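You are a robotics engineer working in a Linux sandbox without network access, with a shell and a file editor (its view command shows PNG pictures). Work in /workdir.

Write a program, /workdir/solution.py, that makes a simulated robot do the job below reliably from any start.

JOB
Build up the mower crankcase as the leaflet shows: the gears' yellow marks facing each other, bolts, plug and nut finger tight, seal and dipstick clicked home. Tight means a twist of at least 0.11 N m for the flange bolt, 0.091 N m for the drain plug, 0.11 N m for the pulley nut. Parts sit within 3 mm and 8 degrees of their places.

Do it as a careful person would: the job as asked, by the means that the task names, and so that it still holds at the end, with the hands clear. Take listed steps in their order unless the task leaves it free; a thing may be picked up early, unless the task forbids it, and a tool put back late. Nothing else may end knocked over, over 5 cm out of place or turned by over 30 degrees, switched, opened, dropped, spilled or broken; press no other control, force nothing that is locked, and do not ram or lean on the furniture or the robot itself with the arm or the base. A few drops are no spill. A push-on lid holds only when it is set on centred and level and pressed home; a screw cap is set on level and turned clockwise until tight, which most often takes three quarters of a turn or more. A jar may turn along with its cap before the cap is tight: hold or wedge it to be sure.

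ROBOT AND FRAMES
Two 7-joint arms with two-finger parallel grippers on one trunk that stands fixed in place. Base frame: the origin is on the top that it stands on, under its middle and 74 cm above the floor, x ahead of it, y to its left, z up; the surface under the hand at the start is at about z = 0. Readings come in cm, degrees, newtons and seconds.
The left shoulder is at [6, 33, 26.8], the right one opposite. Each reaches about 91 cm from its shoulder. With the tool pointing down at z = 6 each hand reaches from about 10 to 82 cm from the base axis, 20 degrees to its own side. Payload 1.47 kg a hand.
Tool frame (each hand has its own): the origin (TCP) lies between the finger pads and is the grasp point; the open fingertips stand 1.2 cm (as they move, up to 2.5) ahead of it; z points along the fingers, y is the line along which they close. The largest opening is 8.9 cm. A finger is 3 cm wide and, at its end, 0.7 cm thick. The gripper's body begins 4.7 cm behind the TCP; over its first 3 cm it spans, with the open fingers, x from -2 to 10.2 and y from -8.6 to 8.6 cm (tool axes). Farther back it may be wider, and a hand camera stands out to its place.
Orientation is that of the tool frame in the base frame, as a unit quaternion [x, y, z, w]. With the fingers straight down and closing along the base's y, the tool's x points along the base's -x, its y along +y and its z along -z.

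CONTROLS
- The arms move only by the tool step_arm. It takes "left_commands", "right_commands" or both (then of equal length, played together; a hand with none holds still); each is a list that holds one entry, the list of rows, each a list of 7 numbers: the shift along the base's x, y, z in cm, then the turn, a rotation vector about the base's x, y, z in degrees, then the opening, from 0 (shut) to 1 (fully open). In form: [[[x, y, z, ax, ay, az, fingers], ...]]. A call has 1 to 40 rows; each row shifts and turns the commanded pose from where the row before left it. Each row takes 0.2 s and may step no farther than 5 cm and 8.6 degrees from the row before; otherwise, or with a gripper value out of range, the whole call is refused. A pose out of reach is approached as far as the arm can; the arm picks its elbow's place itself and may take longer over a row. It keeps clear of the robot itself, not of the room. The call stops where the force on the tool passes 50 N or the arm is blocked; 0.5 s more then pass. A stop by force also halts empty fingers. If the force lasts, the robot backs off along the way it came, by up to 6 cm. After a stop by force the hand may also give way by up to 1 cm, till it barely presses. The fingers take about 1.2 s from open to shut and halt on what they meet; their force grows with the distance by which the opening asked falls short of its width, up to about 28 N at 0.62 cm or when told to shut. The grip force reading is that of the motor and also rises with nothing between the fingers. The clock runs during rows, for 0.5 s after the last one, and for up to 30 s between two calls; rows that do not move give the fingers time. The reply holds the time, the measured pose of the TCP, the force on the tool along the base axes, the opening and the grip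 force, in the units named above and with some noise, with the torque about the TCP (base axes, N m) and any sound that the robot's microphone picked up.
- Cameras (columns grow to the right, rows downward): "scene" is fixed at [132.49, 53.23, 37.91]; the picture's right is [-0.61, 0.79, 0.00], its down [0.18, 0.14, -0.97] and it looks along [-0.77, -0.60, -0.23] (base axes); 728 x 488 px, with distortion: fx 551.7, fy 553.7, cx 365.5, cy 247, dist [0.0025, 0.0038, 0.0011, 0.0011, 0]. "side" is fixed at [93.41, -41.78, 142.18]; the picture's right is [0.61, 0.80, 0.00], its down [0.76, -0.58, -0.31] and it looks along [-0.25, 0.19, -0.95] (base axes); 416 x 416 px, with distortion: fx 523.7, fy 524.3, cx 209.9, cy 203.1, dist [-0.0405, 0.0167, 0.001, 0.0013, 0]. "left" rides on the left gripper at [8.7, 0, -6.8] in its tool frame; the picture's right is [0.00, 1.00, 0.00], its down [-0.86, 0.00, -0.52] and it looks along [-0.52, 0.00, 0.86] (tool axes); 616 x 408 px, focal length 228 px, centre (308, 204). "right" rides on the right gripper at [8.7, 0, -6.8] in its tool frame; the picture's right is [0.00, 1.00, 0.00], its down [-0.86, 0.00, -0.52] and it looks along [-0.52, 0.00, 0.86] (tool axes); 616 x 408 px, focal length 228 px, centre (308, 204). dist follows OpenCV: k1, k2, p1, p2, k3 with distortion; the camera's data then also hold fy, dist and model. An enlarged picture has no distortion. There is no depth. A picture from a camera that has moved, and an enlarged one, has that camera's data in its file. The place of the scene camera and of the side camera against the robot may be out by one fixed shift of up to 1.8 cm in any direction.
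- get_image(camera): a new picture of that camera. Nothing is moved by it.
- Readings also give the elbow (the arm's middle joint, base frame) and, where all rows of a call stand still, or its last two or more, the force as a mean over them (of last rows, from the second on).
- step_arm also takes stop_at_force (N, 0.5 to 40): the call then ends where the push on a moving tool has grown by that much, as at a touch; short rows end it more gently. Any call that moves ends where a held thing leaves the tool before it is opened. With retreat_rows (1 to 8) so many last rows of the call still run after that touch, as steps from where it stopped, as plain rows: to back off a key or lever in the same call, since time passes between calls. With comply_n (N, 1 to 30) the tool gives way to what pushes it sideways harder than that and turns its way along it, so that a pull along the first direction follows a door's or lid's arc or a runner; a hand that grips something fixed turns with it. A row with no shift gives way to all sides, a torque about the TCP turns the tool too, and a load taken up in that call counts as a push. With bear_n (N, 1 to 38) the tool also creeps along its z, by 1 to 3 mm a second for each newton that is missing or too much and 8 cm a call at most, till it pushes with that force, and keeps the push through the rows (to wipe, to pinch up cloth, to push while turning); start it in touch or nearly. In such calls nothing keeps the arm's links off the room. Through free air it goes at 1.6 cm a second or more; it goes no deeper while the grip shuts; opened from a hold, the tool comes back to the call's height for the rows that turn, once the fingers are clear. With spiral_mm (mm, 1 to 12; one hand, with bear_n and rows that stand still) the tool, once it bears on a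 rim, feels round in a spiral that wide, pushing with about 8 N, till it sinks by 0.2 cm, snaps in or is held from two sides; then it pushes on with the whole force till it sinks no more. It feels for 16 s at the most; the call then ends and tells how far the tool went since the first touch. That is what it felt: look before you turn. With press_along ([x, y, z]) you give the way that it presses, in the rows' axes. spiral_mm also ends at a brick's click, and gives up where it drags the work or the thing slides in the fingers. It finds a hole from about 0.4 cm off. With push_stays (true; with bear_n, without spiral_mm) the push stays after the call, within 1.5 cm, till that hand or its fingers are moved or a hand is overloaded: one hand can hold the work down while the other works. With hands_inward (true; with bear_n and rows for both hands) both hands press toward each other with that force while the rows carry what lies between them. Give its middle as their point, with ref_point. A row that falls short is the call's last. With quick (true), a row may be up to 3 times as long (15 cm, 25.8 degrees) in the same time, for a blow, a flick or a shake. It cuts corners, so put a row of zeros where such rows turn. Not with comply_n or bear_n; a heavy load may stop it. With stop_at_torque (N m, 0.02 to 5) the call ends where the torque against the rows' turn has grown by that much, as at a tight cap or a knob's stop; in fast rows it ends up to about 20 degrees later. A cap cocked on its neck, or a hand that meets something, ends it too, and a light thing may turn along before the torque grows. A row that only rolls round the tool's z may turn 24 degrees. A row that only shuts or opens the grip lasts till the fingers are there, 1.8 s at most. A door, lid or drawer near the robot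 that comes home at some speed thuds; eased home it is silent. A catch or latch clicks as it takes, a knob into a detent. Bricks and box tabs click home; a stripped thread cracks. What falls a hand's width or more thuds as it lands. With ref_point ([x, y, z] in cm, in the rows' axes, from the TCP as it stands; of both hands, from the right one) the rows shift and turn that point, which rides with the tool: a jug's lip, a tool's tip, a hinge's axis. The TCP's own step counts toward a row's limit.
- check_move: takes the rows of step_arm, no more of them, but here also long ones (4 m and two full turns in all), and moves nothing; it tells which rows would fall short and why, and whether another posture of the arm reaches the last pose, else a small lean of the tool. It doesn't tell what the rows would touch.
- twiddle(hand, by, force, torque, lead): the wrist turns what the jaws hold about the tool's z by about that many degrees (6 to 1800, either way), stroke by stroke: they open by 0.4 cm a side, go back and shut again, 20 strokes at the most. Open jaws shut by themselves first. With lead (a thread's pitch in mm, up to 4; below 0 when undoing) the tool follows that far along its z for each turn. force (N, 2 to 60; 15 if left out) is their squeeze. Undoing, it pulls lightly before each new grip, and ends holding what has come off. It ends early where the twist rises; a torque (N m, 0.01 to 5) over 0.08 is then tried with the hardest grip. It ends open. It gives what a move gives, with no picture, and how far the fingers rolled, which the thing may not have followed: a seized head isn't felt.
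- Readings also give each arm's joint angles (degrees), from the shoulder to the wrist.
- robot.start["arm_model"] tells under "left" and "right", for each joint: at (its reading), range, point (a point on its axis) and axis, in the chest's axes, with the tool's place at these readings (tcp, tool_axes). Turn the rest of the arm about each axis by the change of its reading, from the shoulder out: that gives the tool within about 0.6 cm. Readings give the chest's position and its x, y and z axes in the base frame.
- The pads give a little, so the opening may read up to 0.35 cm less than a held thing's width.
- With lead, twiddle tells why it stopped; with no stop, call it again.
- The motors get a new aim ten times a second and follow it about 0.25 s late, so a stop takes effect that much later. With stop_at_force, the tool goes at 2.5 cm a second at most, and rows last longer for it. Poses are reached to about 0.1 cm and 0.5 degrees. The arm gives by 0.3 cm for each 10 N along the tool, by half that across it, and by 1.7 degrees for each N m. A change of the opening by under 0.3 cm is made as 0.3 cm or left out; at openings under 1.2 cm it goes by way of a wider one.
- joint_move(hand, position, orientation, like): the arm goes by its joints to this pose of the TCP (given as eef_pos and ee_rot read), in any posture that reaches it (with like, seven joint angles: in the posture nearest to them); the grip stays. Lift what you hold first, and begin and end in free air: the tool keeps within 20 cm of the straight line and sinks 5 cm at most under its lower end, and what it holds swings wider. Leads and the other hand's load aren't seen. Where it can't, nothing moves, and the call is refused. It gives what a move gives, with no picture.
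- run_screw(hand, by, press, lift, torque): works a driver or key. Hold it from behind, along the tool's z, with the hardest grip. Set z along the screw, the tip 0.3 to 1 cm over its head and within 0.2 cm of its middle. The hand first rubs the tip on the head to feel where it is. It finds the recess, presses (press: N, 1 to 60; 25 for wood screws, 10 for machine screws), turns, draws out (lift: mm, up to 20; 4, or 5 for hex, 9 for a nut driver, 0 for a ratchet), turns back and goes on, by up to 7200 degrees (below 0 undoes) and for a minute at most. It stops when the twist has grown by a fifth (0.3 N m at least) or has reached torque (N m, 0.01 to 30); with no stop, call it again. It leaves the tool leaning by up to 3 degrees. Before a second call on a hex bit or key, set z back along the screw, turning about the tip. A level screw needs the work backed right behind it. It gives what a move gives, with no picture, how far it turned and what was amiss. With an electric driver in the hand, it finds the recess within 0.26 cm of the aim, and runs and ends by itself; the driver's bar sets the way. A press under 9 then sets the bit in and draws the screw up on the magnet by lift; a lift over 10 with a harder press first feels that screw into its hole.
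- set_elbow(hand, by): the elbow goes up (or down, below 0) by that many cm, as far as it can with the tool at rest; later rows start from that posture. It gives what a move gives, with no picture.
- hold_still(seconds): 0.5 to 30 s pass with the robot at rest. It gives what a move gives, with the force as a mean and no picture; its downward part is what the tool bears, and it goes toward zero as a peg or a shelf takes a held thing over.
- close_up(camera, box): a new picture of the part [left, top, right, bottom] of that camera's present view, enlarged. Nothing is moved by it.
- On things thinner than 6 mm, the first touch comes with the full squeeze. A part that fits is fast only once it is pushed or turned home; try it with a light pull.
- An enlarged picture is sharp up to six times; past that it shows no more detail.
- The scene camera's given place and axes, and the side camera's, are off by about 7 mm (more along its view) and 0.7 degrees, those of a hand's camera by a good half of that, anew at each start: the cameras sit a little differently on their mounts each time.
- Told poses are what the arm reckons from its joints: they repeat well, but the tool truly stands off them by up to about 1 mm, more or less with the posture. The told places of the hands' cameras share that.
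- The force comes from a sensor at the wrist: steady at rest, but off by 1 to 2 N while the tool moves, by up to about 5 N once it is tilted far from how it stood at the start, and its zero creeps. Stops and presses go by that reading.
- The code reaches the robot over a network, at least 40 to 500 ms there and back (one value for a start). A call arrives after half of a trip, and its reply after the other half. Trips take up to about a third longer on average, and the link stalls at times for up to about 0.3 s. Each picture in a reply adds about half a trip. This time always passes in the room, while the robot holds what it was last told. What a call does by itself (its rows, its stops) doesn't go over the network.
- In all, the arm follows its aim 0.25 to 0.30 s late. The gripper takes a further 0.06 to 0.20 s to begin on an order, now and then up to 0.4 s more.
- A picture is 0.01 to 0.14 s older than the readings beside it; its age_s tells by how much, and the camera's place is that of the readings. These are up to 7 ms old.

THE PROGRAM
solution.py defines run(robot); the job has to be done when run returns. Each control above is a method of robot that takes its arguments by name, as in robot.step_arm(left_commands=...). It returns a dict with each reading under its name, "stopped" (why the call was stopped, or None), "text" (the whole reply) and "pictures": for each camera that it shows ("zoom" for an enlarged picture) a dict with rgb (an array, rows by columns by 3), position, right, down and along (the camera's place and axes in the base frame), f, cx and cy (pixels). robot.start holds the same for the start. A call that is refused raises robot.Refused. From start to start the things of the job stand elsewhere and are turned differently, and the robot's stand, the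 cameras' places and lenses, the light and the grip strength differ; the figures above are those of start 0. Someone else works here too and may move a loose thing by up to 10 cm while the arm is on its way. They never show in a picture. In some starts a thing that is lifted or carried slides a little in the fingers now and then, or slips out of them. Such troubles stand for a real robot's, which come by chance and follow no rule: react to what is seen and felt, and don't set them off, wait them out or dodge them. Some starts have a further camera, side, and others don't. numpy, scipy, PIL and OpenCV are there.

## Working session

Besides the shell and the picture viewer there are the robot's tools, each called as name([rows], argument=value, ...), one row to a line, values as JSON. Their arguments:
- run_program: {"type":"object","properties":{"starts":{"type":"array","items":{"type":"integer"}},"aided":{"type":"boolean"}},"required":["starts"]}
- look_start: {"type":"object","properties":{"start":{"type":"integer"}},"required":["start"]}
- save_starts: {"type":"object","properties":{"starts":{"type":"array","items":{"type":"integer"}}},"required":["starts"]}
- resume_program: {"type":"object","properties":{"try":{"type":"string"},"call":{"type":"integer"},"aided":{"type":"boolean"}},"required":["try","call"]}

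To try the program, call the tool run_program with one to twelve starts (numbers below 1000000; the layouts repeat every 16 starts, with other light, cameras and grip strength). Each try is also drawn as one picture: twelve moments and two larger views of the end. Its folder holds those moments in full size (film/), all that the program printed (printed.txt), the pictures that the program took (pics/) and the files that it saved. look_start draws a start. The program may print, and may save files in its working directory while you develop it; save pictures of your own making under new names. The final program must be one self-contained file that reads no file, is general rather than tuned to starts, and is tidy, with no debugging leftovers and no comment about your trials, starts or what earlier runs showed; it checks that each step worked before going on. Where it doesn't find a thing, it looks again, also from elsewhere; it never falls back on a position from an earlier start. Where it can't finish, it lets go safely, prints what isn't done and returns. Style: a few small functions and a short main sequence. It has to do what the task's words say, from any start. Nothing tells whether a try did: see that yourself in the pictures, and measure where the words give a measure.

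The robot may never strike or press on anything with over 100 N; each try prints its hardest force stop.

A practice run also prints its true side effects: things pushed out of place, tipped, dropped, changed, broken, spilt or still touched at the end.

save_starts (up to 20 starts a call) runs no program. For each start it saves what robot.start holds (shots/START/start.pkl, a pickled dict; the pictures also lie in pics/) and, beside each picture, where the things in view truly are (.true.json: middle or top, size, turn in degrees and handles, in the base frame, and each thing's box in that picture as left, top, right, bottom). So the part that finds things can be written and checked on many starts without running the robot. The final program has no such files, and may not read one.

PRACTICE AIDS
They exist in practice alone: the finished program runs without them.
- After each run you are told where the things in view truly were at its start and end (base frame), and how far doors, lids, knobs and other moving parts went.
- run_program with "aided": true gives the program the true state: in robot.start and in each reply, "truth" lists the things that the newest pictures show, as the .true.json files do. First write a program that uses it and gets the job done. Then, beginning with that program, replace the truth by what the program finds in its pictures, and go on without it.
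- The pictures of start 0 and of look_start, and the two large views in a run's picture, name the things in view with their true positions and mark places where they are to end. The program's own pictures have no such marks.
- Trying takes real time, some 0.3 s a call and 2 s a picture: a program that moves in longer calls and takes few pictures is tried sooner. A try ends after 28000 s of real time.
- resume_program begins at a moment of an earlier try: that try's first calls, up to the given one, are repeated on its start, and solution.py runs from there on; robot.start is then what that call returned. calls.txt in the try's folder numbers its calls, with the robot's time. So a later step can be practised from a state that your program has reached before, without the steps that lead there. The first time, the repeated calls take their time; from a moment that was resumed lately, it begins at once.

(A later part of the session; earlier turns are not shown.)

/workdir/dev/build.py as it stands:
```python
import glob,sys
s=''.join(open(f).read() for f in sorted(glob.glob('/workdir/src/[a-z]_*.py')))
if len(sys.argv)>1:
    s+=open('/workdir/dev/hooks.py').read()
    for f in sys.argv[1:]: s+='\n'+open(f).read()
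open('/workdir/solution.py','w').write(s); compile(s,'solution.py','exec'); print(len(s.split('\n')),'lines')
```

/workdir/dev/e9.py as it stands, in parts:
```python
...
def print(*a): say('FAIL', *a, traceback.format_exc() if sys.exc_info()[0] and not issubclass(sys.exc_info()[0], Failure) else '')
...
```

run_program(starts=[4,2], aided=true)

```text
start 4: the program ran to its end; ended at 320 s after 204 calls; force stops 0; side effects: none; picture: runs/029_start4/film.png
truly, at the start (base frame, cm): crank gear middle [62.0, -29.5, 1.9], turned 90.0 degrees; camshaft middle [62.2, -20.9, 4.0], turned -21.0 degrees; governor gear middle [62.0, -11.5, 1.7], turned 90.0 degrees; governor spool middle [51.9, -20.6, 1.9], turned 135.0 degrees; thrust washer middle [54.5, -11.5, 2.0], turned 90.0 degrees; crank bearing middle [54.0, -28.5, 1.6], turned 90.0 degrees; dowel pin middle [66.7, -6.6, 0.5], turned -90.0 degrees; dowel pin middle [62.3, 1.0, 2.2], turned 90.0 degrees; case gasket middle [41.5, -22.5, 2.1], turned 90.0 degrees; sump cover middle [38.3, 37.3, 2.6], turned 97.0 degrees; drive pulley middle [55.3, 30.0, 2.0], turned 90.0 degrees; pulley washer middle [54.5, 38.0, 2.1], turned 90.0 degrees; flange bolt middle [65.8, 7.4, 1.3], turned -21.0 degrees; flange bolt middle [63.5, 3.7, 1.7], turned -104.0 degrees; flange bolt middle [37.1, 20.3, 1.7], turned -108.0 degrees; flange bolt middle [62.3, 23.5, 3.1], turned 90.0 degrees
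truly, at the end (base frame, cm): crank gear middle [49.5, 3.2, 8.5], turned 90.0 degrees; camshaft middle [62.2, -20.9, 4.0], turned -21.0 degrees; governor gear middle [62.0, -11.5, 1.7], turned 90.0 degrees; governor spool middle [51.9, -20.6, 1.9], turned 135.0 degrees; thrust washer middle [49.5, 3.1, 9.5], turned 125.0 degrees; crank bearing middle [54.0, -28.5, 1.6], turned 90.0 degrees; dowel pin middle [66.7, -6.6, 0.5], turned -90.0 degrees; dowel pin middle [62.3, 1.0, 2.2], turned 90.0 degrees; case gasket middle [41.5, -22.5, 2.1], turned 90.0 degrees; sump cover middle [38.3, 37.3, 2.6], turned 97.0 degrees; drive pulley middle [55.3, 30.0, 2.0], turned 90.0 degrees; pulley washer middle [47.2, 22.1, 1.2], turned 75.0 degrees; flange bolt middle [65.8, 7.4, 1.3], turned -21.0 degrees; flange bolt middle [63.5, 3.7, 1.7], turned -104.0 degrees; flange bolt middle [37.1, 20.3, 1.7], turned -108.0 degrees; flange bolt middle [62.3, 23.5, 3.1], turned 90.0 degrees
[(0, 'in'), (4, 3.35), (4, 'in'), (18, 3.01), (18, 3.01)]

start 2: the program ran to its end; ended at 378 s after 207 calls; force stops 0; side effects: none; picture: runs/029_start2/film.png
truly, at the start (base frame, cm): crank gear middle [64.2, -35.7, 1.9], turned -140.0 degrees; camshaft middle [62.1, -20.6, 4.0], turned 17.0 degrees; governor gear middle [62.0, -11.5, 1.7], turned 90.0 degrees; governor spool middle [52.7, -18.0, 1.9], turned -27.0 degrees; thrust washer middle [54.5, -11.5, 2.0], turned 90.0 degrees; crank bearing middle [55.0, -30.8, 1.6], turned -170.0 degrees; dowel pin middle [63.3, -0.9, 2.0], turned -36.0 degrees; dowel pin middle [66.7, 8.9, 0.5], turned -90.0 degrees; case gasket middle [41.5, -22.5, 2.1], turned 90.0 degrees; sump cover middle [41.5, 32.3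, 2.6], turned 90.0 degrees; drive pulley middle [55.1, 26.1, 2.0], turned 43.0 degrees; pulley washer middle [54.5, 38.0, 2.1], turned 90.0 degrees; flange bolt middle [63.9, 4.3, 1.7], turned 18.0 degrees; flange bolt middle [40.7, 18.4, 1.7], turned 45.0 degrees; flange bolt middle [64.3, 12.2, 1.7], turned 43.0 degrees; flange bolt middle [66.8, 17.6, 0.7], turned -4.0 degrees
truly, at the end (base frame, cm): crank gear middle [49.5, 3.2, 8.5], turned 88.0 degrees; camshaft middle [62.1, -20.6, 4.0], turned 17.0 degrees; governor gear middle [62.0, -11.5, 1.7], turned 90.0 degrees; governor spool middle [52.7, -18.0, 1.9], turned -27.0 degrees; thrust washer middle [49.5, 3.2, 9.5], turned 106.0 degrees; crank bearing middle [55.0, -30.8, 1.6], turned -171.0 degrees; dowel pin middle [63.3, -0.9, 1.9], turned -37.0 degrees; dowel pin middle [66.7, 8.9, 0.5], turned -90.0 degrees; case gasket middle [41.5, -22.5, 2.1], turned 90.0 degrees; sump cover middle [41.5, 32.3, 2.6], turned 90.0 degrees; drive pulley middle [55.1, 26.1, 2.0], turned 42.0 degrees; pulley washer middle [52.0, 42.1, 1.2], turned 59.0 degrees; flange bolt middle [63.9, 4.3, 1.7], turned 18.0 degrees; flange bolt middle [40.7, 18.4, 1.7], turned 45.0 degrees; flange bolt middle [64.3, 12.2, 1.7], turned 43.0 degrees; flange bolt middle [66.8, 17.6, 0.7], turned -4.0 degrees
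[(0, 'in'), (4, 3.37), (4, 'in'), (18, 3.01), (18, 3.01)]
```

```bash
cd /workdir; for r in 019 020 021 022 023 024 025 026; do for d in runs/${r}_*; do echo -n "$d: "; grep -h "^END" $d/log.txt $d/*.log 2>/dev/null | cut -c1-80 | tr '\n' ' '; echo; done; done 2>/dev/null | head -50; ls runs/029_start4; head -5 runs/029_start4/calls.txt; awk 'length>120' src/*.py; cat src/b_vision.py
```

```text
runs/019_start10: 
runs/020_start0: 
runs/020_start1: 
runs/020_start10: 
runs/020_start13: 
runs/020_start14: 
runs/020_start3: 
runs/020_start4: 
runs/020_start8: 
runs/021_start0: 
runs/021_start1: 
runs/021_start10: 
runs/021_start13: 
runs/021_start14: 
runs/021_start3: 
runs/021_start4: 
runs/021_start8: 
runs/022_start10: 
runs/022_start13: 
runs/022_start4: 
runs/023_start34: 
runs/023_start37: 
runs/023_start44: 
runs/023_start47: 
runs/024_start38: 
runs/024_start39: 
runs/024_start41: 
runs/024_start43: 
runs/025_start0: 
runs/025_start3: 
runs/025_start38: 
runs/025_start39: 
runs/026_start1: 
runs/026_start13: 
runs/026_start4: 
runs/026_start8: 
calls.txt
film
film.png
out.txt
pics
printed.txt
solution.py
views.pkl
1 2.1 s joint_move
2 4.3 s joint_move
3 5.5 s step_arm
4 8.1 s joint_move
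5 10.9 s joint_move


# ---------------------------------------------------------------- edge models and their fit

def dotted(corners, spacing):
    """Evenly spaced points along a polyline, each followed by its direction."""
    corners = np.asarray(corners, float)
    run = np.r_[0, np.cumsum(norm(np.diff(corners, axis=0)))]
    count = max(int(run[-1] / spacing), 1)
    at = (np.arange(count) + 0.5) * run[-1] / count
    leg = np.searchsorted(run, at) - 1
    way = unit(corners[leg + 1] - corners[leg])
    return np.c_[corners[leg] + way * (at - run[leg])[:, None], way]


def ring(radius, z, x=0.0, y=0.0, section=None):
    angle = np.radians(np.arange(0, 360.1, 0.5))
    radius = radius * (section(angle) if section else 1)
    return np.c_[x + radius * np.cos(angle), y + radius * np.sin(angle), z + 0 * angle]


def hexagon(angle):
    """Radius of a hexagon whose flats, one of them towards y, lie at distance 1."""
    return 1 / np.cos(angle % (np.pi / 3) - np.pi / 6)


class Shape:
    """What a part looks like, in its own frame.

    A solid is a closed (radius, z) profile swept round z, with an optional cross-section in place
    of the circle; its corners give edges and it hides what lies behind it, except along the bore.
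    Lines are further edges. Pieces are convex point sets that together enclose the solids.
    """

    def __init__(self, *solids, lines=(), bore=0.0, spacing=0.12):
        self.solids, self.pieces, self.bore = [], [], bore
        marks, walls = [dotted(line, spacing) for line in lines], []
        for profile, section in solids:
            profile = np.array(profile, float)
            mask = cv2.fillPoly(np.zeros((1000, 400), 'u1'), [np.int32(profile * 50 + [0.5, 200.5])], 1)
            self.solids.append((cv2.erode(mask, np.ones((3, 3))), section))
            marks += [dotted(ring(r, z, section=section), spacing) for r, z in profile if r > 0]
            for (r0, z0), (r1, z1) in zip(profile, np.roll(profile, -1, 0)):
                side = dotted([(r0, 0, z0), (r1, 0, z1)], spacing / 2)
                if z1 > z0:
                    ends = [ring(r, z, section=section if section is hexagon else None)[::30]
                            for r, z in ((r0, z0), (r1, z1))]
                    self.pieces.append(np.vstack(np.linspace(*ends, int((z1 - z0) / 0.4) + 2)))
                if z1 - z0 > 0.15 and section is None:
                    walls.append(side)
                elif z1 - z0 > 0.15 and section is hexagon:
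                    side = dotted([(r0 * 1.155, 0, z0), (r1 * 1.155, 0, z1)], spacing)
                    marks += [side @ np.kron(np.eye(2), turn(Z, a)[:3, :3]) for a in range(0, 360, 60)]
        self.marks, self.walls = np.vstack(marks), np.vstack(walls or [np.zeros((0, 6))])
        self.size = norm(np.ptp(self.marks[:, :3], axis=0))

    def upper(self, z):
        """The same shape without its edges below this height."""
        shape = copy.copy(self)
        shape.marks, shape.walls = (edges[edges[:, 2] >= z] for edges in (self.marks, self.walls))
        return shape

    def contains(self, points):
        x, y, z = np.moveaxis(points, -1, 0)
        row, inside = np.clip(z * 50 + 200.5, 0, 999).astype(int), np.zeros(x.shape, bool)
        for mask, section in self.solids:
            radius = np.hypot(x, y) / (section(np.arctan2(y, x)) if section else 1)
            inside |= mask[row, np.minimum(radius * 50 + 0.5, 399).astype(int)] > 0
        return inside & (np.hypot(x, y) >= self.bore)

    def hides(self, points, eye):
        steps = np.arange(0.06, self.size, max(0.1, self.size / 50))[:, None, None]
        return self.contains(points + steps * unit(eye - points)).any(0)

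    def edges(self, eye):
        """The corner and outline points that are seen from eye, with their directions."""
        r, _, z, dr, _, dz = self.walls.T
        cosine = (r + (eye[2] - z) * dr / dz) / (np.hypot(*eye[:2]) + 1e-9)
        edges = [self.marks]
        for side in (-1, 1):
            angle = np.arctan2(eye[1], eye[0]) + side * np.arccos(np.clip(cosine, -1, 1))
            c, s = np.cos(angle), np.sin(angle)
            edges.append(np.c_[r * c, r * s, z, dr * c, dr * s, dz][np.abs(cosine) < 1])
        edges = np.vstack(edges)
        return edges[~self.hides(edges[:, :3], eye)] if self.solids else edges


def clearness(tensor, nx, ny):
    """How clearly (0 to 1) the picture changes along (nx, ny) and not across it."""
    xx, xy, yy = np.moveaxis(tensor, -1, 0)
    along = np.maximum(xx * nx * nx + 2 * xy * nx * ny + yy * ny * ny, 0)
    clear = np.maximum(np.sqrt(along) - np.sqrt(np.maximum(xx + yy - along, 0)), 0)
    return clear / (clear + 0.03)


class View:
    """A picture together with its camera's pose (columns right, down, along)."""

    def __init__(self, picture, pose):
        self.rgb, self.pose, self.f = picture['rgb'], pose, picture['f']
        self.centre = np.array([picture['cx'], picture['cy']]) - 0.5
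        self.blind, self.cache = np.zeros(self.rgb.shape[:2], 'u1'), {}
        level = cv2.GaussianBlur(np.log(self.rgb.astype('f4') + 25), (0, 0), 0.9)
        gx, gy = (cv2.Scharr(level, -1, dx, 1 - dx, scale=1 / 32) for dx in (1, 0))
        self.tensor = np.dstack([(gx * gx).mean(2), (gx * gy).mean(2), (gy * gy).mean(2)])

    def project(self, points):
        local = (points - self.pose[:3, 3]) @ self.pose[:3, :3]
        return self.centre + self.f * local[..., :2] / np.maximum(local[..., 2:], 0.1)

    def ray(self, pixels, z):
        """Where the lines of sight through these pixels meet the height z."""
        way = np.insert((np.asarray(pixels) - self.centre) / self.f, 2, 1, axis=-1) @ self.pose[:3, :3].T
        return self.pose[:3, 3] + way * (z - self.pose[2, 3]) / way[..., 2:]

    def plane(self, z):
        """For every pixel, the point at height z that it shows."""
        return self.ray(np.dstack(np.indices(self.blind.shape)[::-1]), z)

    def silhouette(self, points, grow=0):
        """Mask of the convex hull round the points."""
        corners = cv2.convexHull(np.int32(self.project(points).clip(-5000, 5000) + 0.5))
        mask = cv2.fillConvexPoly(np.zeros_like(self.blind), corners, 1)
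        return cv2.dilate(mask, np.ones((2 * grow + 1,) * 2)) > 0

    def shows(self, points):
        """Which points lie in the picture and outside its blind part (fingers, a held thing)."""
        pixels, corner = self.project(points), np.array(self.blind.shape[::-1]) - 3
        u, v = np.int32(np.clip(pixels, 0, corner)).T
        return ((pixels > 2) & (pixels < corner)).all(-1) & (self.blind[v, u] == 0)

    def trace(self, shape, pose):
        """The shape's visible edge points, their pixels and their normals in the picture."""
        edges = shape.edges(carry(inv(pose), self.pose[:3, 3]))
        edges = edges[self.shows(carry(pose, edges[:, :3]))]
        points = carry(pose, edges[:, :3])
        pixels = self.project(points)
        way = unit(self.project(carry(pose, edges[:, :3] + 0.01 * edges[:, 3:])) - pixels)
        return points, pixels, way[:, ::-1] * [1, -1]

    def sample(self, image, pixels):
        return cv2.remap(image, pixels.astype('f4'), None, cv2.INTER_LINEAR)

    def contrast(self, pixels, normals):
        """How clearly an edge runs across each normal; pixels has a row of places for each."""
        return clearness(self.sample(self.tensor, pixels), *np.float32(normals.T[..., None]))

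    def fields(self, slack):
        """For eight directions, the clearest edge within slack pixels of each pixel."""
        if slack not in self.cache:
            fields = [clearness(self.tensor, np.cos(a), np.sin(a)) for a in np.arange(8, dtype='f4') * np.pi / 8]
            fields = [cv2.blur(cv2.dilate(field, np.ones((2 * slack + 1,) * 2)), (3, 3)) for field in fields]
            self.cache[slack] = np.array(fields, 'f2')
        return self.cache[slack]


def profiles(shape, pose, views, basis, reach):
    """Contrast along each edge point's normal, and how far each basis step moves the point on it."""
    along, slopes, steps = [], [], np.arange(-reach, reach + 0.1, 0.5)
    for view in views:
        points, pixels, normals = view.trace(shape, pose)
        if len(points):
            along.append(view.contrast(pixels[:, None] + steps[:, None] * normals[:, None], normals))
            moved = points + 0.01 * (basis[:, None, :3]
                                     + np.cross(np.radians(basis[:, None, 3:]), points - pose[:3, 3]))
            slopes.append(((view.project(moved) - pixels) * normals).sum(-1).T * 100)
    if not along:
        return np.zeros((1, len(steps))), np.zeros((1, len(basis)))
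    return np.vstack(along), np.vstack(slopes)


def explore(along, slopes, start):
    """Random search, narrowing as it goes, for the step that lays most points on edges."""
    some = RANDOM.permutation(len(along))[:250]
    along, slopes, middle = along[some], slopes[some], along.shape[1] // 2
    mean, root = np.zeros(len(start)), np.eye(len(start))
    for count in (1500, 500, 300, 300, 300, 300):
        width = int(np.clip(np.median(norm(slopes @ root)) * 0.5, 2, 40))
        wide = ndimage.uniform_filter1d(ndimage.maximum_filter1d(along, width, 1), width + 1, 1)
        steps = mean + RANDOM.normal(size=(count, len(start))) @ root.T
        at = np.clip(2 * steps @ slopes.T + middle + 0.5, 0, 2 * middle).astype(int)
        merit = wide[np.arange(len(wide)), at].mean(1) - 0.002 * ((start + steps) ** 2).sum(1)
        best = np.argsort(-merit)[:20]
        elite = steps[best] - steps[best[:4]].mean(0)
        mean = steps[best[:4]].mean(0)
        root = np.linalg.cholesky(elite.T @ elite / 20 + 0.05 * root @ root.T)
    return mean


def settle(along, slopes, start):
    """The step that lays the points on their nearest edges, by weighted least squares."""
    peaks = np.where(along >= ndimage.maximum_filter1d(along, 3, 1), along, 0)
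    left, right = np.roll(along, 1, 1), np.roll(along, -1, 1)
    fine = np.clip((right - left) / (2 * (2 * along - left - right) + 1e-6), -0.5, 0.5)
    at = (np.arange(along.shape[1]) - along.shape[1] // 2 + fine) / 2
    step = np.zeros(len(start))
    for width in (2.0, 1.5, 1.2, 1.0, 0.8, 0.8):
        pull = peaks ** 2 * np.exp(-0.5 * ((at - (slopes @ step)[:, None]) / width) ** 2)
        total = pull.sum(1) + 1e-9
        weighted = slopes.T * (total / (total + 0.15)) * 0.3
        step = np.linalg.solve(weighted @ slopes + np.eye(len(step)),
                               weighted @ ((pull * at).sum(1) / total) - start)
    return step


def fit(shape, pose, views, spread, about=None, searches=1):
    """The pose near the given one that suits the views best, and how well it does (0 to 1).

    spread tells how far it may be off: three shifts and three turns, in the frame about if one is given.
    """
    about = shift(*pose[:3, 3]) if about is None else about
    basis = (np.kron(np.eye(2), about[:3, :3]) * spread).T[np.array(spread) > 0]
    basis[:, :3] += np.cross(np.radians(basis[:, 3:]), pose[:3, 3] - about[:3, 3])
    step, found = np.zeros(len(basis)), pose
    for search in range(searches):
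        scale = 0.4 ** search
        reach = np.percentile(norm(profiles(shape, found, views, basis * scale, 1)[1]), 90)
        along, slopes = profiles(shape, found, views, basis * scale, int(np.clip(2.5 * reach, 6, 120)))
        step += scale * explore(along, slopes, step)
        found = nudge(pose, step @ basis)
    for _ in range(3):
        step += settle(*profiles(shape, found, views, basis, 7), step)
        found = nudge(pose, step @ basis)
    return found, match(shape, found, views)


def match(shape, pose, views):
    return float(profiles(shape, pose, views, np.eye(6)[:1], 1)[0].max(1).mean())
```

```bash
cd /workdir && for r in 020 021 022 023 024 026; do for d in runs/${r}_*; do echo -n "$d: "; grep -h "^END" $d/out.txt | cut -c1-80 | tr '\n' ' '; echo; done; done; cp -r src /tmp/src_030; python3 dev/build.py; python3 -m pyflakes solution.py 2>&1 | head; cp solution.py /tmp/final_030.py; grep -n "print\|open(" solution.py; sed -n 1,60p dev/mock.py | head -5; df -h /workdir | tail -1
```

```text
runs/020_start0: 
runs/020_start1: 
runs/020_start10: 
runs/020_start13: 
runs/020_start14: 
runs/020_start3: 
runs/020_start4: 
runs/020_start8: 
runs/021_start0: 
runs/021_start1: 
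runs/021_start10: 
runs/021_start13: 
runs/021_start14: 
runs/021_start3: 
runs/021_start4: 
runs/021_start8: 
runs/022_start10: 
runs/022_start13: 
runs/022_start4: 
runs/023_start34: END t 2870.2 wall 9609.120553731918 cpu 233.243351559 
runs/023_start37: END t 3282.2 wall 7945.8002343177795 cpu 357.994042481 
runs/023_start44: END t 6209.6 wall 13613.322805643082 cpu 583.931000202 
runs/023_start47: END t 3735.9 wall 8411.327597618103 cpu 660.340600624 
runs/024_start38: END t 2880.1 wall 7909.142460346222 cpu 193.90204023 
runs/024_start39: END t 3263.7 wall 8400.91975903511 cpu 231.453499978 
runs/024_start41: END t 5287.9 wall 10570.331208467484 cpu 802.4221892 
runs/024_start43: END t 2457.3 wall 7928.4564843177795 cpu 162.243801847 
runs/026_start1: END t 1645.3 wall 2228.9599182605743 cpu 468.757185071 
runs/026_start13: END t 1780.5 wall 2858.5556659698486 cpu 336.894982558 
runs/026_start4: END t 1521.3 wall 2091.2666399478912 cpu 322.973124746 
runs/026_start8: END t 1676.6 wall 4405.059690237045 cpu 221.395686313 
2049 lines
python3.13: No module named pyflakes
2020:            print(f'{failure}; trying again')
2047:        print(f'Stopped: {failure}. Not done:', ', '.join(seat.part.name for seat in SEATS if not seat.occupant))
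"""runs solution.py against a kinematic mock with vision stubbed out"""
import os, sys, pickle, time
os.environ['OMP_NUM_THREADS']=os.environ['OPENBLAS_NUM_THREADS']='1'
sys.path.insert(0,'/workdir/dev')
st=int(sys.argv[1]); import lib
/dev/vda        252G  9.7G   72G  12% /
```

```bash
cd /workdir && for d in runs/020_start{0,1,3} runs/021_start{0,1,3,4,13} runs/022_start4; do echo "== $d"; tail -n 2 $d/printed.txt | cut -c1-200; grep -h " w=" $d/out.txt | tail -n 1 | cut -c1-160; tail -n 1 $d/calls.txt; done; ls -ld --time-style=full-iso runs/02[0-9]_* | awk '{print $7,$9}' | cut -c1-8,19-
```

```text
== runs/020_start0
                                    ~~~~~^^^^^^^^^^^^
TypeError: print() got an unexpected keyword argument 'file'
== runs/020_start1
                                    ~~~~~^^^^^^^^^^^^
TypeError: print() got an unexpected keyword argument 'file'
== runs/020_start3
                                    ~~~~~^^^^^^^^^^^^
TypeError: print() got an unexpected keyword argument 'file'
== runs/021_start0
bad [7, 11] last 19
1594 3318.0 s step_arm
== runs/021_start1
bad [5, 6, 7, 9] last 9
1507 2553.7 s step_arm
== runs/021_start3
bad [12, 13] last 19
1122 2317.9 s step_arm
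== runs/021_start4
bad [] last 19
1309 2890.8 s step_arm
== runs/021_start13
bad [12, 13] last 19
1314 2481.7 s step_arm
== runs/022_start4
  #212 t=389 l step_arm[2]  go<go<travel p=[55.6   8.93 16.25] f=[-0.2  0.5 -0.5] g=0.0 j=[23. 19.  3. -3.] w=722 stops so far: 1, the hardest at 50 N
213 388.9 s close_up
14:58:13 runs/020_start0
14:57:28 runs/020_start1
14:57:25 runs/020_start10
14:57:26 runs/020_start13
14:58:12 runs/020_start14
14:58:12 runs/020_start3
14:58:11 runs/020_start4
14:57:27 runs/020_start8
18:22:03 runs/021_start0
16:44:52 runs/021_start1
18:26:09 runs/021_start10
17:49:45 runs/021_start13
18:41:38 runs/021_start14
17:33:55 runs/021_start3
18:22:35 runs/021_start4
18:02:53 runs/021_start8
19:11:38 runs/022_start10
19:16:08 runs/022_start13
19:16:14 runs/022_start4
23:18:46 runs/023_start34
22:51:01 runs/023_start37
00:26:30 runs/023_start44
22:59:08 runs/023_start47
04:35:22 runs/024_start38
04:43:40 runs/024_start39
05:20:31 runs/024_start41
04:35:32 runs/024_start43
07:35:31 runs/025_start0
07:38:48 runs/025_start3
07:17:57 runs/025_start38
07:33:46 runs/025_start39
08:41:09 runs/026_start1
08:51:48 runs/026_start13
08:38:56 runs/026_start4
09:17:26 runs/026_start8
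09:29:25 runs/027_start1
09:29:28 runs/027_start4
09:37:54 runs/028_start1
09:36:44 runs/028_start4
09:47:20 runs/029_start2
09:46:44 runs/029_start4tail: cannot open 'runs/020_start0/calls.txt' for reading: No such file or directory
tail: cannot open 'runs/020_start1/calls.txt' for reading: No such file or directory
tail: cannot open 'runs/020_start3/calls.txt' for reading: No such file or directory
```

run_program(starts=[96,97,98,99,100])

```text
start 96: the program ran to its end; ended at 4044 s after 2345 calls; force stops 0; side effects: en gasket broken; en seal is still touched; picture: runs/030_start96/film.png
truly, at the start (base frame, cm): crank gear middle [64.8, -40.5, 1.9], turned -107.0 degrees; camshaft middle [55.0, -35.6, 4.0], turned 12.0 degrees; governor gear middle [61.9, -23.5, 1.7], turned 67.0 degrees; governor spool middle [46.5, -50.9, 1.9], turned 157.0 degrees; thrust washer middle [54.5, -26.5, 2.0], turned 90.0 degrees; crank bearing middle [63.8, -49.0, 1.6], turned 28.0 degrees; dowel pin middle [60.6, -17.8, 2.2], turned -38.0 degrees; dowel pin middle [66.4, -29.0, 1.2], turned -76.0 degrees; case gasket middle [41.5, -37.5, 2.1], turned 90.0 degrees; sump cover middle [43.0, 28.9, 2.6], turned -85.0 degrees; drive pulley middle [42.5, 10.8, 2.0], turned -102.0 degrees; pulley washer middle [54.5, 23.0, 2.1], turned 90.0 degrees; flange bolt middle [66.0, -7.2, 1.3], turned 35.0 degrees; flange bolt middle [63.5, -0.2, 1.7], turned 92.0 degrees; flange bolt middle [50.4, 4.9, 1.7], turned 30.0 degrees; flange bolt middle [58.5, 8.6, 1.7], turned -57.0 degrees
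truly, at the end (base frame, cm): crank gear middle [49.5, -11.9, 8.5], turned 90.0 degrees; camshaft middle [49.5, -6.4, 7.9], turned 90.0 degrees; governor gear middle [49.5, -15.4, 8.3], turned -69.0 degrees; governor spool middle [49.5, -15.5, 9.9], turned 127.0 degrees; thrust washer middle [49.6, -11.9, 9.5], turned 148.0 degrees; crank bearing middle [49.6, -11.8, 10.2], turned 117.0 degrees; dowel pin middle [43.5, -14.0, 9.9], turned -33.0 degrees; dowel pin middle [55.6, -6.0, 9.8], turned -45.0 degrees; case gasket middle [49.5, -10.1, 9.6], turned 90.0 degrees; sump cover middle [49.6, -10.0, 11.2], turned 90.0 degrees; drive pulley middle [42.5, 10.8, 2.0], turned -102.0 degrees; pulley washer middle [54.5, 23.0, 2.1], turned 90.0 degrees; flange bolt middle [54.6, -18.5, 10.6], turned 8.0 degrees; flange bolt middle [44.5, -1.5, 10.6], turned 16.0 degrees; flange bolt middle [54.7, -1.6, 10.6], turned -68.0 degrees; flange bolt middle [44.4, -18.4, 10.6], turned 35.0 degrees
the bolt lies badly; trying again
the seal slipped out of the fingers; trying again
the seal slipped out of the fingers; trying again
the seal is nowhere to be seen; trying again
the seal is nowhere to be seen; trying again
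the seal is nowhere to be seen; trying again
the seal is nowhere to be seen; trying again
the seal is nowhere to be seen; trying again
the seal is nowhere to be seen; trying again
the seal is nowhere to be seen; trying again
the seal is nowhere to be seen; trying again
the seal is nowhere to be seen; trying again
the seal is nowhere to be seen; trying again
the seal is nowhere to be seen; trying again
the seal is nowhere to be seen; trying again
Stopped: the seal could not be built in. Not done: seal, dipstick, drain plug, pulley, pulley washer, nut

start 97: the program ran to its end; ended at 2607 s after 1207 calls; force stops 0; side effects: none; picture: runs/030_start97/film.png
truly, at the start (base frame, cm): crank gear middle [63.2, -25.5, 1.9], turned 104.0 degrees; camshaft middle [59.0, -15.0, 4.2], turned 90.0 degrees; governor gear middle [63.2, -6.7, 1.7], turned -109.0 degrees; governor spool middle [46.0, -29.5, 1.9], turned 19.0 degrees; thrust washer middle [54.5, -6.5, 2.0], turned 90.0 degrees; crank bearing middle [55.0, -30.8, 1.6], turned -136.0 degrees; dowel pin middle [67.8, 4.1, 0.5], turned 95.0 degrees; dowel pin middle [62.3, 6.0, 2.2], turned 90.0 degrees; case gasket middle [41.5, -17.5, 2.1], turned 90.0 degrees; sump cover middle [41.5, 37.4, 2.6], turned 90.0 degrees; drive pulley middle [51.8, 53.1, 1.6], turned 85.0 degrees; pulley washer middle [54.5, 43.0, 2.1], turned 90.0 degrees; flange bolt middle [65.8, 15.8, 1.3], turned -5.0 degrees; flange bolt middle [34.6, 21.1, 1.7], turned -111.0 degrees; flange bolt middle [38.1, 24.7, 1.7], turned 171.0 degrees; flange bolt middle [65.8, 22.1, 1.2], turned -23.0 degrees
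truly, at the end (base frame, cm): crank gear middle [49.6, 8.1, 8.5], turned 89.0 degrees; camshaft middle [49.6, 13.5, 7.9], turned 89.0 degrees; governor gear middle [49.5, 4.5, 8.3], turned 135.0 degrees; governor spool middle [49.6, 4.5, 9.9], turned -41.0 degrees; thrust washer middle [49.6, 8.1, 9.5], turned 149.0 degrees; crank bearing middle [49.6, 8.1, 10.2], turned -76.0 degrees; dowel pin middle [55.6, 13.9, 9.7], turned -62.0 degrees; dowel pin middle [43.5, 6.0, 9.7], turned 99.0 degrees; case gasket middle [49.5, 10.0, 9.6], turned 90.0 degrees; sump cover middle [49.5, 9.9, 11.2], turned 90.0 degrees; drive pulley middle [49.5, 8.1, 14.5], turned 90.0 degrees; pulley washer middle [49.5, 8.1, 15.6], turned 60.0 degrees; flange bolt middle [54.6, 18.4, 10.6], turned -7.0 degrees; flange bolt middle [54.6, 1.5, 10.6], turned 24.0 degrees; flange bolt middle [44.4, 1.5, 10.6], turned 43.0 degrees; flange bolt middle [44.4, 18.4, 10.6], turned -42.0 degrees

start 98: the program ran to its end; ended at 2544 s after 1296 calls; force stops 0; side effects: none; picture: runs/030_start98/film.png
truly, at the start (base frame, cm): crank gear middle [64.2, -35.7, 1.9], turned -140.0 degrees; camshaft middle [62.1, -20.6, 4.0], turned 17.0 degrees; governor gear middle [62.0, -11.5, 1.7], turned 90.0 degrees; governor spool middle [52.7, -18.0, 1.9], turned -27.0 degrees; thrust washer middle [54.5, -11.5, 2.0], turned 90.0 degrees; crank bearing middle [55.0, -30.8, 1.6], turned -170.0 degrees; dowel pin middle [63.3, -0.9, 2.0], turned -36.0 degrees; dowel pin middle [66.7, 8.9, 0.5], turned -90.0 degrees; case gasket middle [41.5, -22.5, 2.1], turned 90.0 degrees; sump cover middle [41.5, 32.4, 2.6], turned 90.0 degrees; drive pulley middle [55.1, 26.1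, 2.0], turned 43.0 degrees; pulley washer middle [54.5, 38.0, 2.1], turned 90.0 degrees; flange bolt middle [63.9, 4.3, 1.7], turned 18.0 degrees; flange bolt middle [40.7, 18.4, 1.7], turned 45.0 degrees; flange bolt middle [64.3, 12.3, 1.7], turned 43.0 degrees; flange bolt middle [66.8, 17.6, 0.7], turned -4.0 degrees
truly, at the end (base frame, cm): crank gear middle [49.5, 3.2, 8.5], turned 90.0 degrees; camshaft middle [49.6, 8.6, 7.9], turned 90.0 degrees; governor gear middle [49.6, -0.4, 8.3], turned -22.0 degrees; governor spool middle [49.5, -0.5, 9.9], turned -117.0 degrees; thrust washer middle [49.6, 3.1, 9.5], turned 150.0 degrees; crank bearing middle [49.6, 3.1, 10.2], turned -79.0 degrees; dowel pin middle [55.6, 9.0, 9.7], turned 95.0 degrees; dowel pin middle [43.5, 1.0, 9.7], turned 120.0 degrees; case gasket middle [49.6, 5.0, 9.6], turned 90.0 degrees; sump cover middle [49.5, 5.0, 11.2], turned 90.0 degrees; drive pulley middle [49.5, 3.2, 14.5], turned 90.0 degrees; pulley washer middle [49.5, 3.1, 15.6], turned 60.0 degrees; flange bolt middle [54.6, -3.4, 10.6], turned 74.0 degrees; flange bolt middle [44.4, -3.4, 10.6], turned 38.0 degrees; flange bolt middle [54.6, 13.5, 10.6], turned -61.0 degrees; flange bolt middle [44.4, 13.5, 10.6], turned 108.0 degrees
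the fingers met something on the way to the bolt; trying again
the seal lies badly in the fingers; trying again

start 99: the program ran to its end; ended at 2141 s after 1422 calls; force stops 0; side effects: none; picture: runs/030_start99/film.png
truly, at the start (base frame, cm): crank gear middle [64.3, -28.3, 1.9], turned -18.0 degrees; camshaft middle [59.0, -20.0, 4.2], turned 90.0 degrees; governor gear middle [63.5, -10.6, 1.7], turned -121.0 degrees; governor spool middle [60.7, -35.7, 1.9], turned -154.0 degrees; thrust washer middle [54.5, -11.5, 2.0], turned 90.0 degrees; crank bearing middle [54.0, -28.5, 1.6], turned 90.0 degrees; dowel pin middle [66.2, -5.5, 1.2], turned 22.0 degrees; dowel pin middle [66.7, 15.2, 0.5], turned 77.0 degrees; case gasket middle [41.5, -22.5, 2.1], turned 90.0 degrees; sump cover middle [41.5, 32.4, 2.6], turned 90.0 degrees; drive pulley middle [60.0, 45.1, 2.0], turned 168.0 degrees; pulley washer middle [54.5, 38.0, 2.1], turned 90.0 degrees; flange bolt middle [34.9, 14.8, 1.7], turned 123.0 degrees; flange bolt middle [61.1, 10.3, 1.7], turned -25.0 degrees; flange bolt middle [57.3, 20.1, 1.7], turned 10.0 degrees; flange bolt middle [62.3, 23.5, 3.1], turned 90.0 degrees
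truly, at the end (base frame, cm): crank gear middle [49.5, 3.2, 8.5], turned 90.0 degrees; camshaft middle [49.5, 8.5, 7.9], turned 89.0 degrees; governor gear middle [49.5, -0.5, 8.3], turned 112.0 degrees; governor spool middle [49.5, -0.5, 9.9], turned 145.0 degrees; thrust washer middle [49.5, 3.2, 9.5], turned 150.0 degrees; crank bearing middle [49.6, 3.1, 10.2], turned 152.0 degrees; dowel pin middle [43.6, 1.0, 9.9], turned 57.0 degrees; dowel pin middle [55.6, 9.0, 9.7], turned -136.0 degrees; case gasket middle [49.9, 4.3, 11.0], turned 87.0 degrees; sump cover middle [41.5, 32.4, 2.6], turned 90.0 degrees; drive pulley middle [60.0, 45.1, 2.0], turned 168.0 degrees; pulley washer middle [54.5, 38.0, 2.1], turned 90.0 degrees; flange bolt middle [34.9, 14.8, 1.7], turned 123.0 degrees; flange bolt middle [61.1, 10.3, 1.7], turned -25.0 degrees; flange bolt middle [57.3, 20.1, 1.7], turned 10.0 degrees; flange bolt middle [62.3, 23.5, 3.1], turned 90.0 degrees
the governor gear is not where it was seen; trying again
no finger gets under the gasket; trying again
the gasket is nowhere to be seen; trying again
no finger gets under the gasket; trying again
no finger gets under the gasket; trying again
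no finger gets under the gasket; trying again
no finger gets under the gasket; trying again
no finger gets under the gasket; trying again
no finger gets under the gasket; trying again
no finger gets under the gasket; trying again
Stopped: the gasket could not be built in. Not done: gasket, cover, bolt, bolt, bolt, bolt, seal, dipstick, drain plug, pulley, pulley washer, nut

start 100: the program ran to its end; ended at 2501 s after 1195 calls; force stops 0; side effects: none; picture: runs/030_start100/film.png
truly, at the start (base frame, cm): crank gear middle [62.0, -29.5, 1.9], turned 90.0 degrees; camshaft middle [62.2, -20.9, 4.0], turned -21.0 degrees; governor gear middle [62.0, -11.5, 1.7], turned 90.0 degrees; governor spool middle [51.9, -20.6, 1.9], turned 135.0 degrees; thrust washer middle [54.5, -11.5, 2.0], turned 90.0 degrees; crank bearing middle [54.0, -28.5, 1.6], turned 90.0 degrees; dowel pin middle [66.7, -6.6, 0.5], turned -90.0 degrees; dowel pin middle [62.3, 1.0, 2.2], turned 90.0 degrees; case gasket middle [41.5, -22.5, 2.1], turned 90.0 degrees; sump cover middle [38.3, 37.4, 2.6], turned 97.0 degrees; drive pulley middle [55.3, 30.0, 2.0], turned 90.0 degrees; pulley washer middle [54.5, 38.0, 2.1], turned 90.0 degrees; flange bolt middle [65.8, 7.4, 1.3], turned -21.0 degrees; flange bolt middle [63.5, 3.7, 1.7], turned -104.0 degrees; flange bolt middle [37.1, 20.3, 1.7], turned -108.0 degrees; flange bolt middle [62.3, 23.5, 3.1], turned 90.0 degrees
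truly, at the end (base frame, cm): crank gear middle [49.5, 3.1, 8.5], turned 87.0 degrees; camshaft middle [49.5, 8.6, 7.9], turned 92.0 degrees; governor gear middle [49.5, -0.5, 8.3], turned -23.0 degrees; governor spool middle [49.5, -0.5, 9.9], turned 44.0 degrees; thrust washer middle [49.5, 3.1, 9.5], turned 150.0 degrees; crank bearing middle [49.5, 3.1, 10.2], turned 150.0 degrees; dowel pin middle [55.6, 9.0, 9.7], turned 161.0 degrees; case gasket middle [49.5, 5.0, 9.6], turned 90.0 degrees; sump cover middle [49.5, 5.0, 11.2], turned 90.0 degrees; drive pulley middle [49.5, 3.2, 14.5], turned 90.0 degrees; pulley washer middle [49.5, 3.2, 15.6], turned 60.0 degrees; flange bolt middle [54.6, -3.4, 10.6], turned 33.0 degrees; flange bolt middle [44.4, 13.4, 10.6], turned -43.0 degrees; flange bolt middle [44.4, -3.5, 10.6], turned 106.0 degrees; flange bolt middle [54.6, 13.5, 10.6], turned -129.0 degrees; oil seal middle [49.5, 3.1, 12.7], turned 172.0 degrees
```

```bash
cd /workdir; ls -ld --time-style=full-iso runs/030_* | awk '{print $7,$9}' | cut -c1-8,19-; ls runs/030_start96 runs/030_start96/film; ls runs/030_start96/pics | wc -l; cmp solution.py /tmp/final_030.py && echo same
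```

```text
12:04:26 runs/030_start100
12:12:38 runs/030_start96
12:10:42 runs/030_start97
11:52:12 runs/030_start98
10:33:56 runs/030_start99
runs/030_start96:
calls.txt
film
film.png
pics
printed.txt
solution.py

runs/030_start96/film:
00_0s.png
01_73s.png
02_156s.png
03_340s.png
04_674s.png
05_929s.png
06_1365s.png
07_1700s.png
08_2360s.png
09_3214s.png
10_3565s.png
11_4044s.png
1238
same
```

View /workdir/runs/030_start96/film.png

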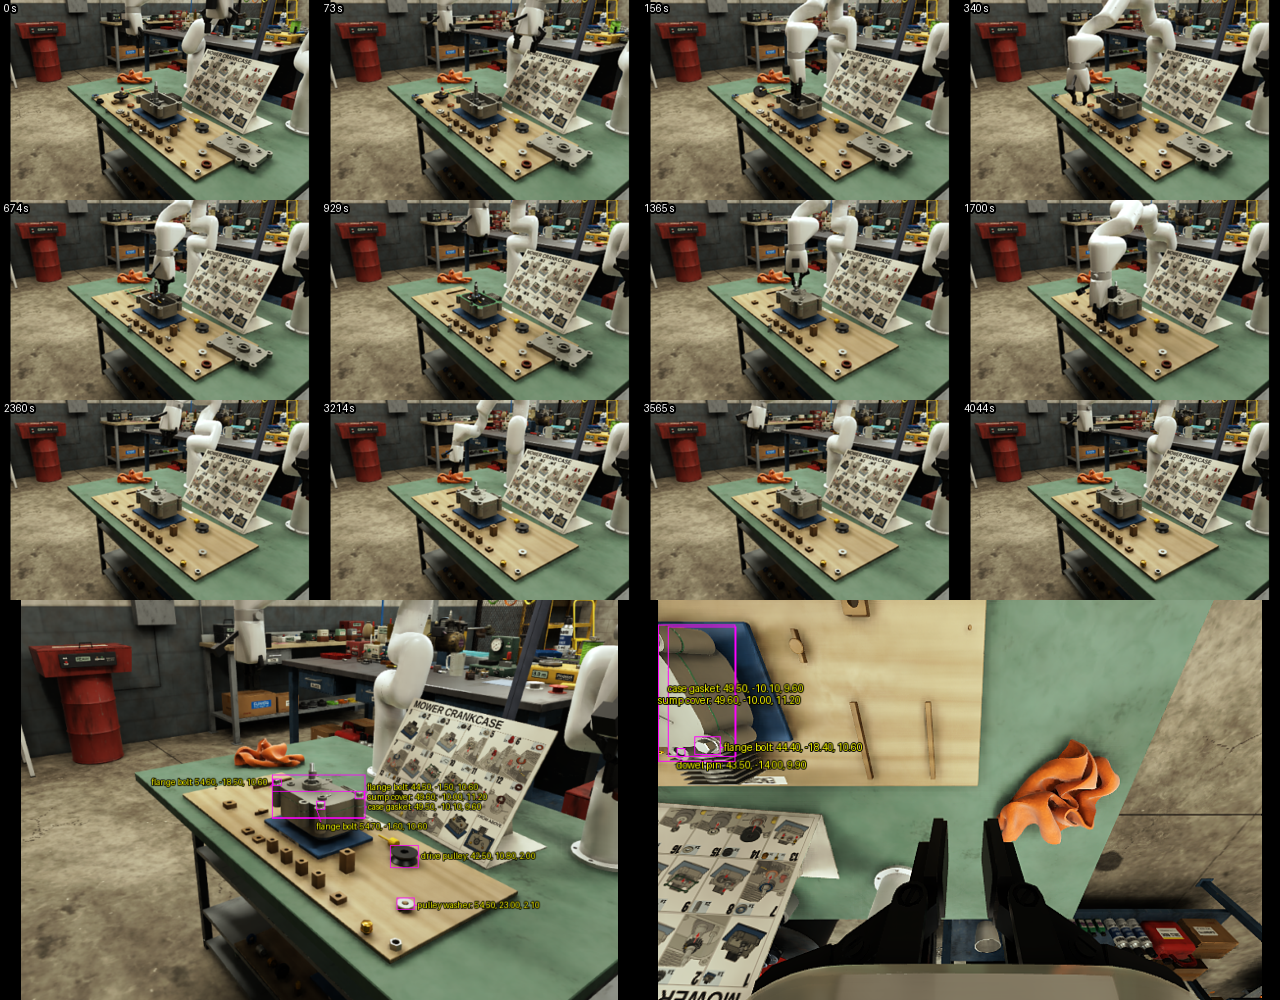

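View /workdir/runs/030_start99/film.png

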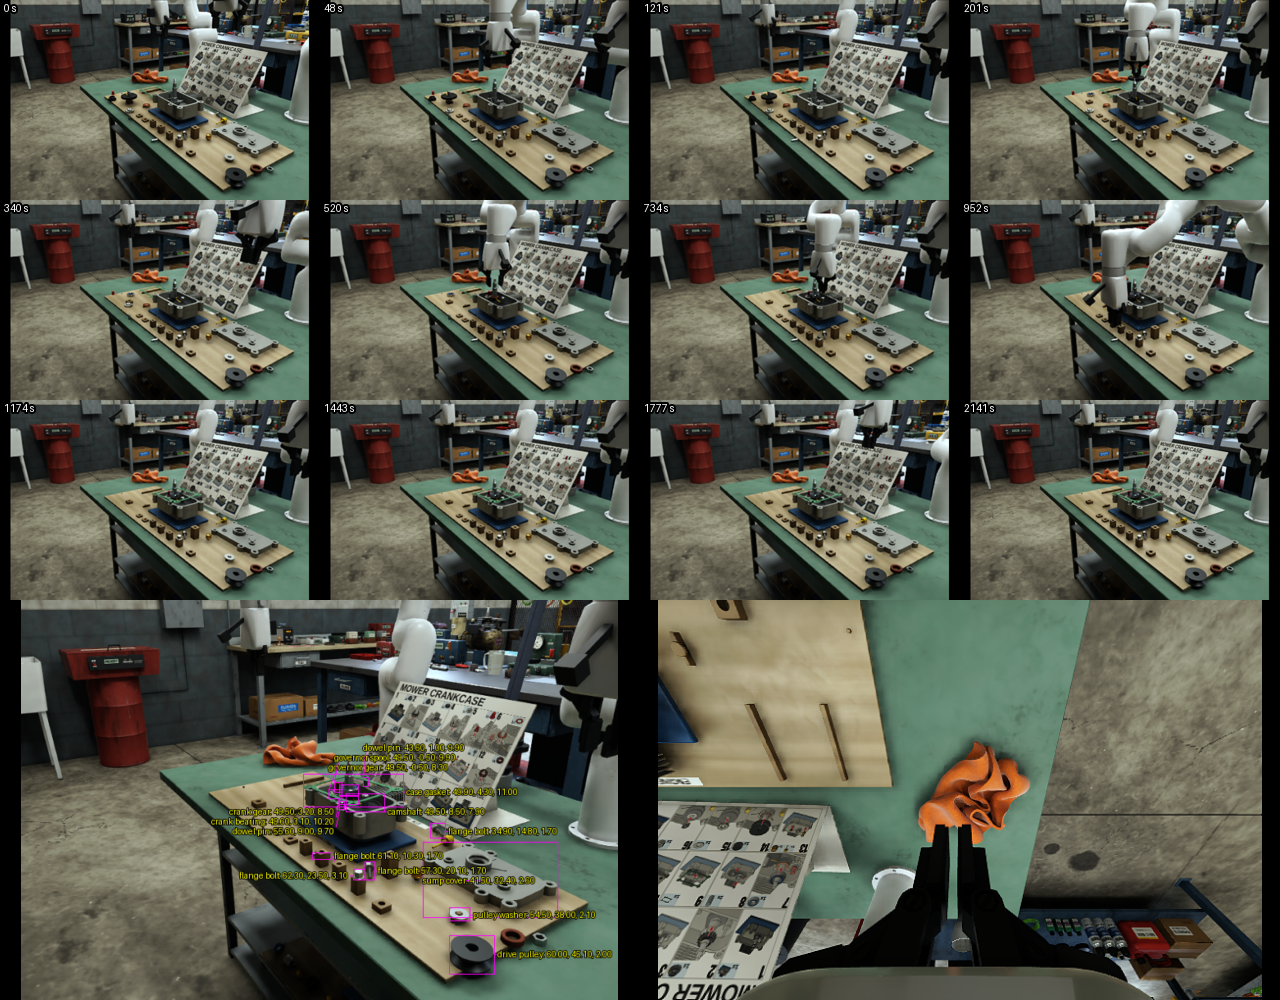

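```bash
cd /workdir && ls runs/030_start99/pics | head -6; cat runs/030_start99/pics/$(ls runs/030_start99/pics | grep json | sed -n 30p); cat > /tmp/lst.py <<'E'
import sys,glob,json,os
run,t0,t1=sys.argv[1],float(sys.argv[2]),float(sys.argv[3])
calls=[l.split() for l in open(f'/workdir/runs/{run}/calls.txt')]
pics=sorted(glob.glob(f'/workdir/runs/{run}/pics/*.png'),key=lambda p:int(os.path.basename(p).split('_')[0]))
print(len(pics),sum(c[3] in('close_up','get_image') for c in calls), [os.path.basename(p) for p in pics[:6]])
E
python3 /tmp/lst.py 030_start99 0 100; python3 /tmp/lst.py 030_start96 0 100; sed -n 1,12p runs/030_start99/calls.txt
```

```text
000_left.json
000_left.png
000_right.json
000_right.png
000_scene.json
000_scene.png
{"position": [48.0, 5.13, 38.88], "right": [0.0028, -1.0, -0.0039], "down": [-0.9606, -0.0037, 0.2777], "along": [-0.2777, 0.003, -0.9606], "f": 521.7, "cx": 314.9, "cy": 359.9, "age_s": 0.043}377 373 ['000_scene.png', '000_left.png', '000_right.png', '000_side.png', '009_zoom.png', '013_zoom.png']
619 615 ['000_scene.png', '000_left.png', '000_right.png', '000_side.png', '009_zoom.png', '013_zoom.png']
1 2.5 s joint_move
2 4.8 s joint_move
3 5.9 s step_arm
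4 8.6 s joint_move
5 11.4 s joint_move
6 12.5 s step_arm
7 12.7 s close_up
8 16.2 s joint_move
9 17.4 s step_arm
10 17.5 s close_up
11 20.3 s joint_move
12 23.0 s joint_move
```

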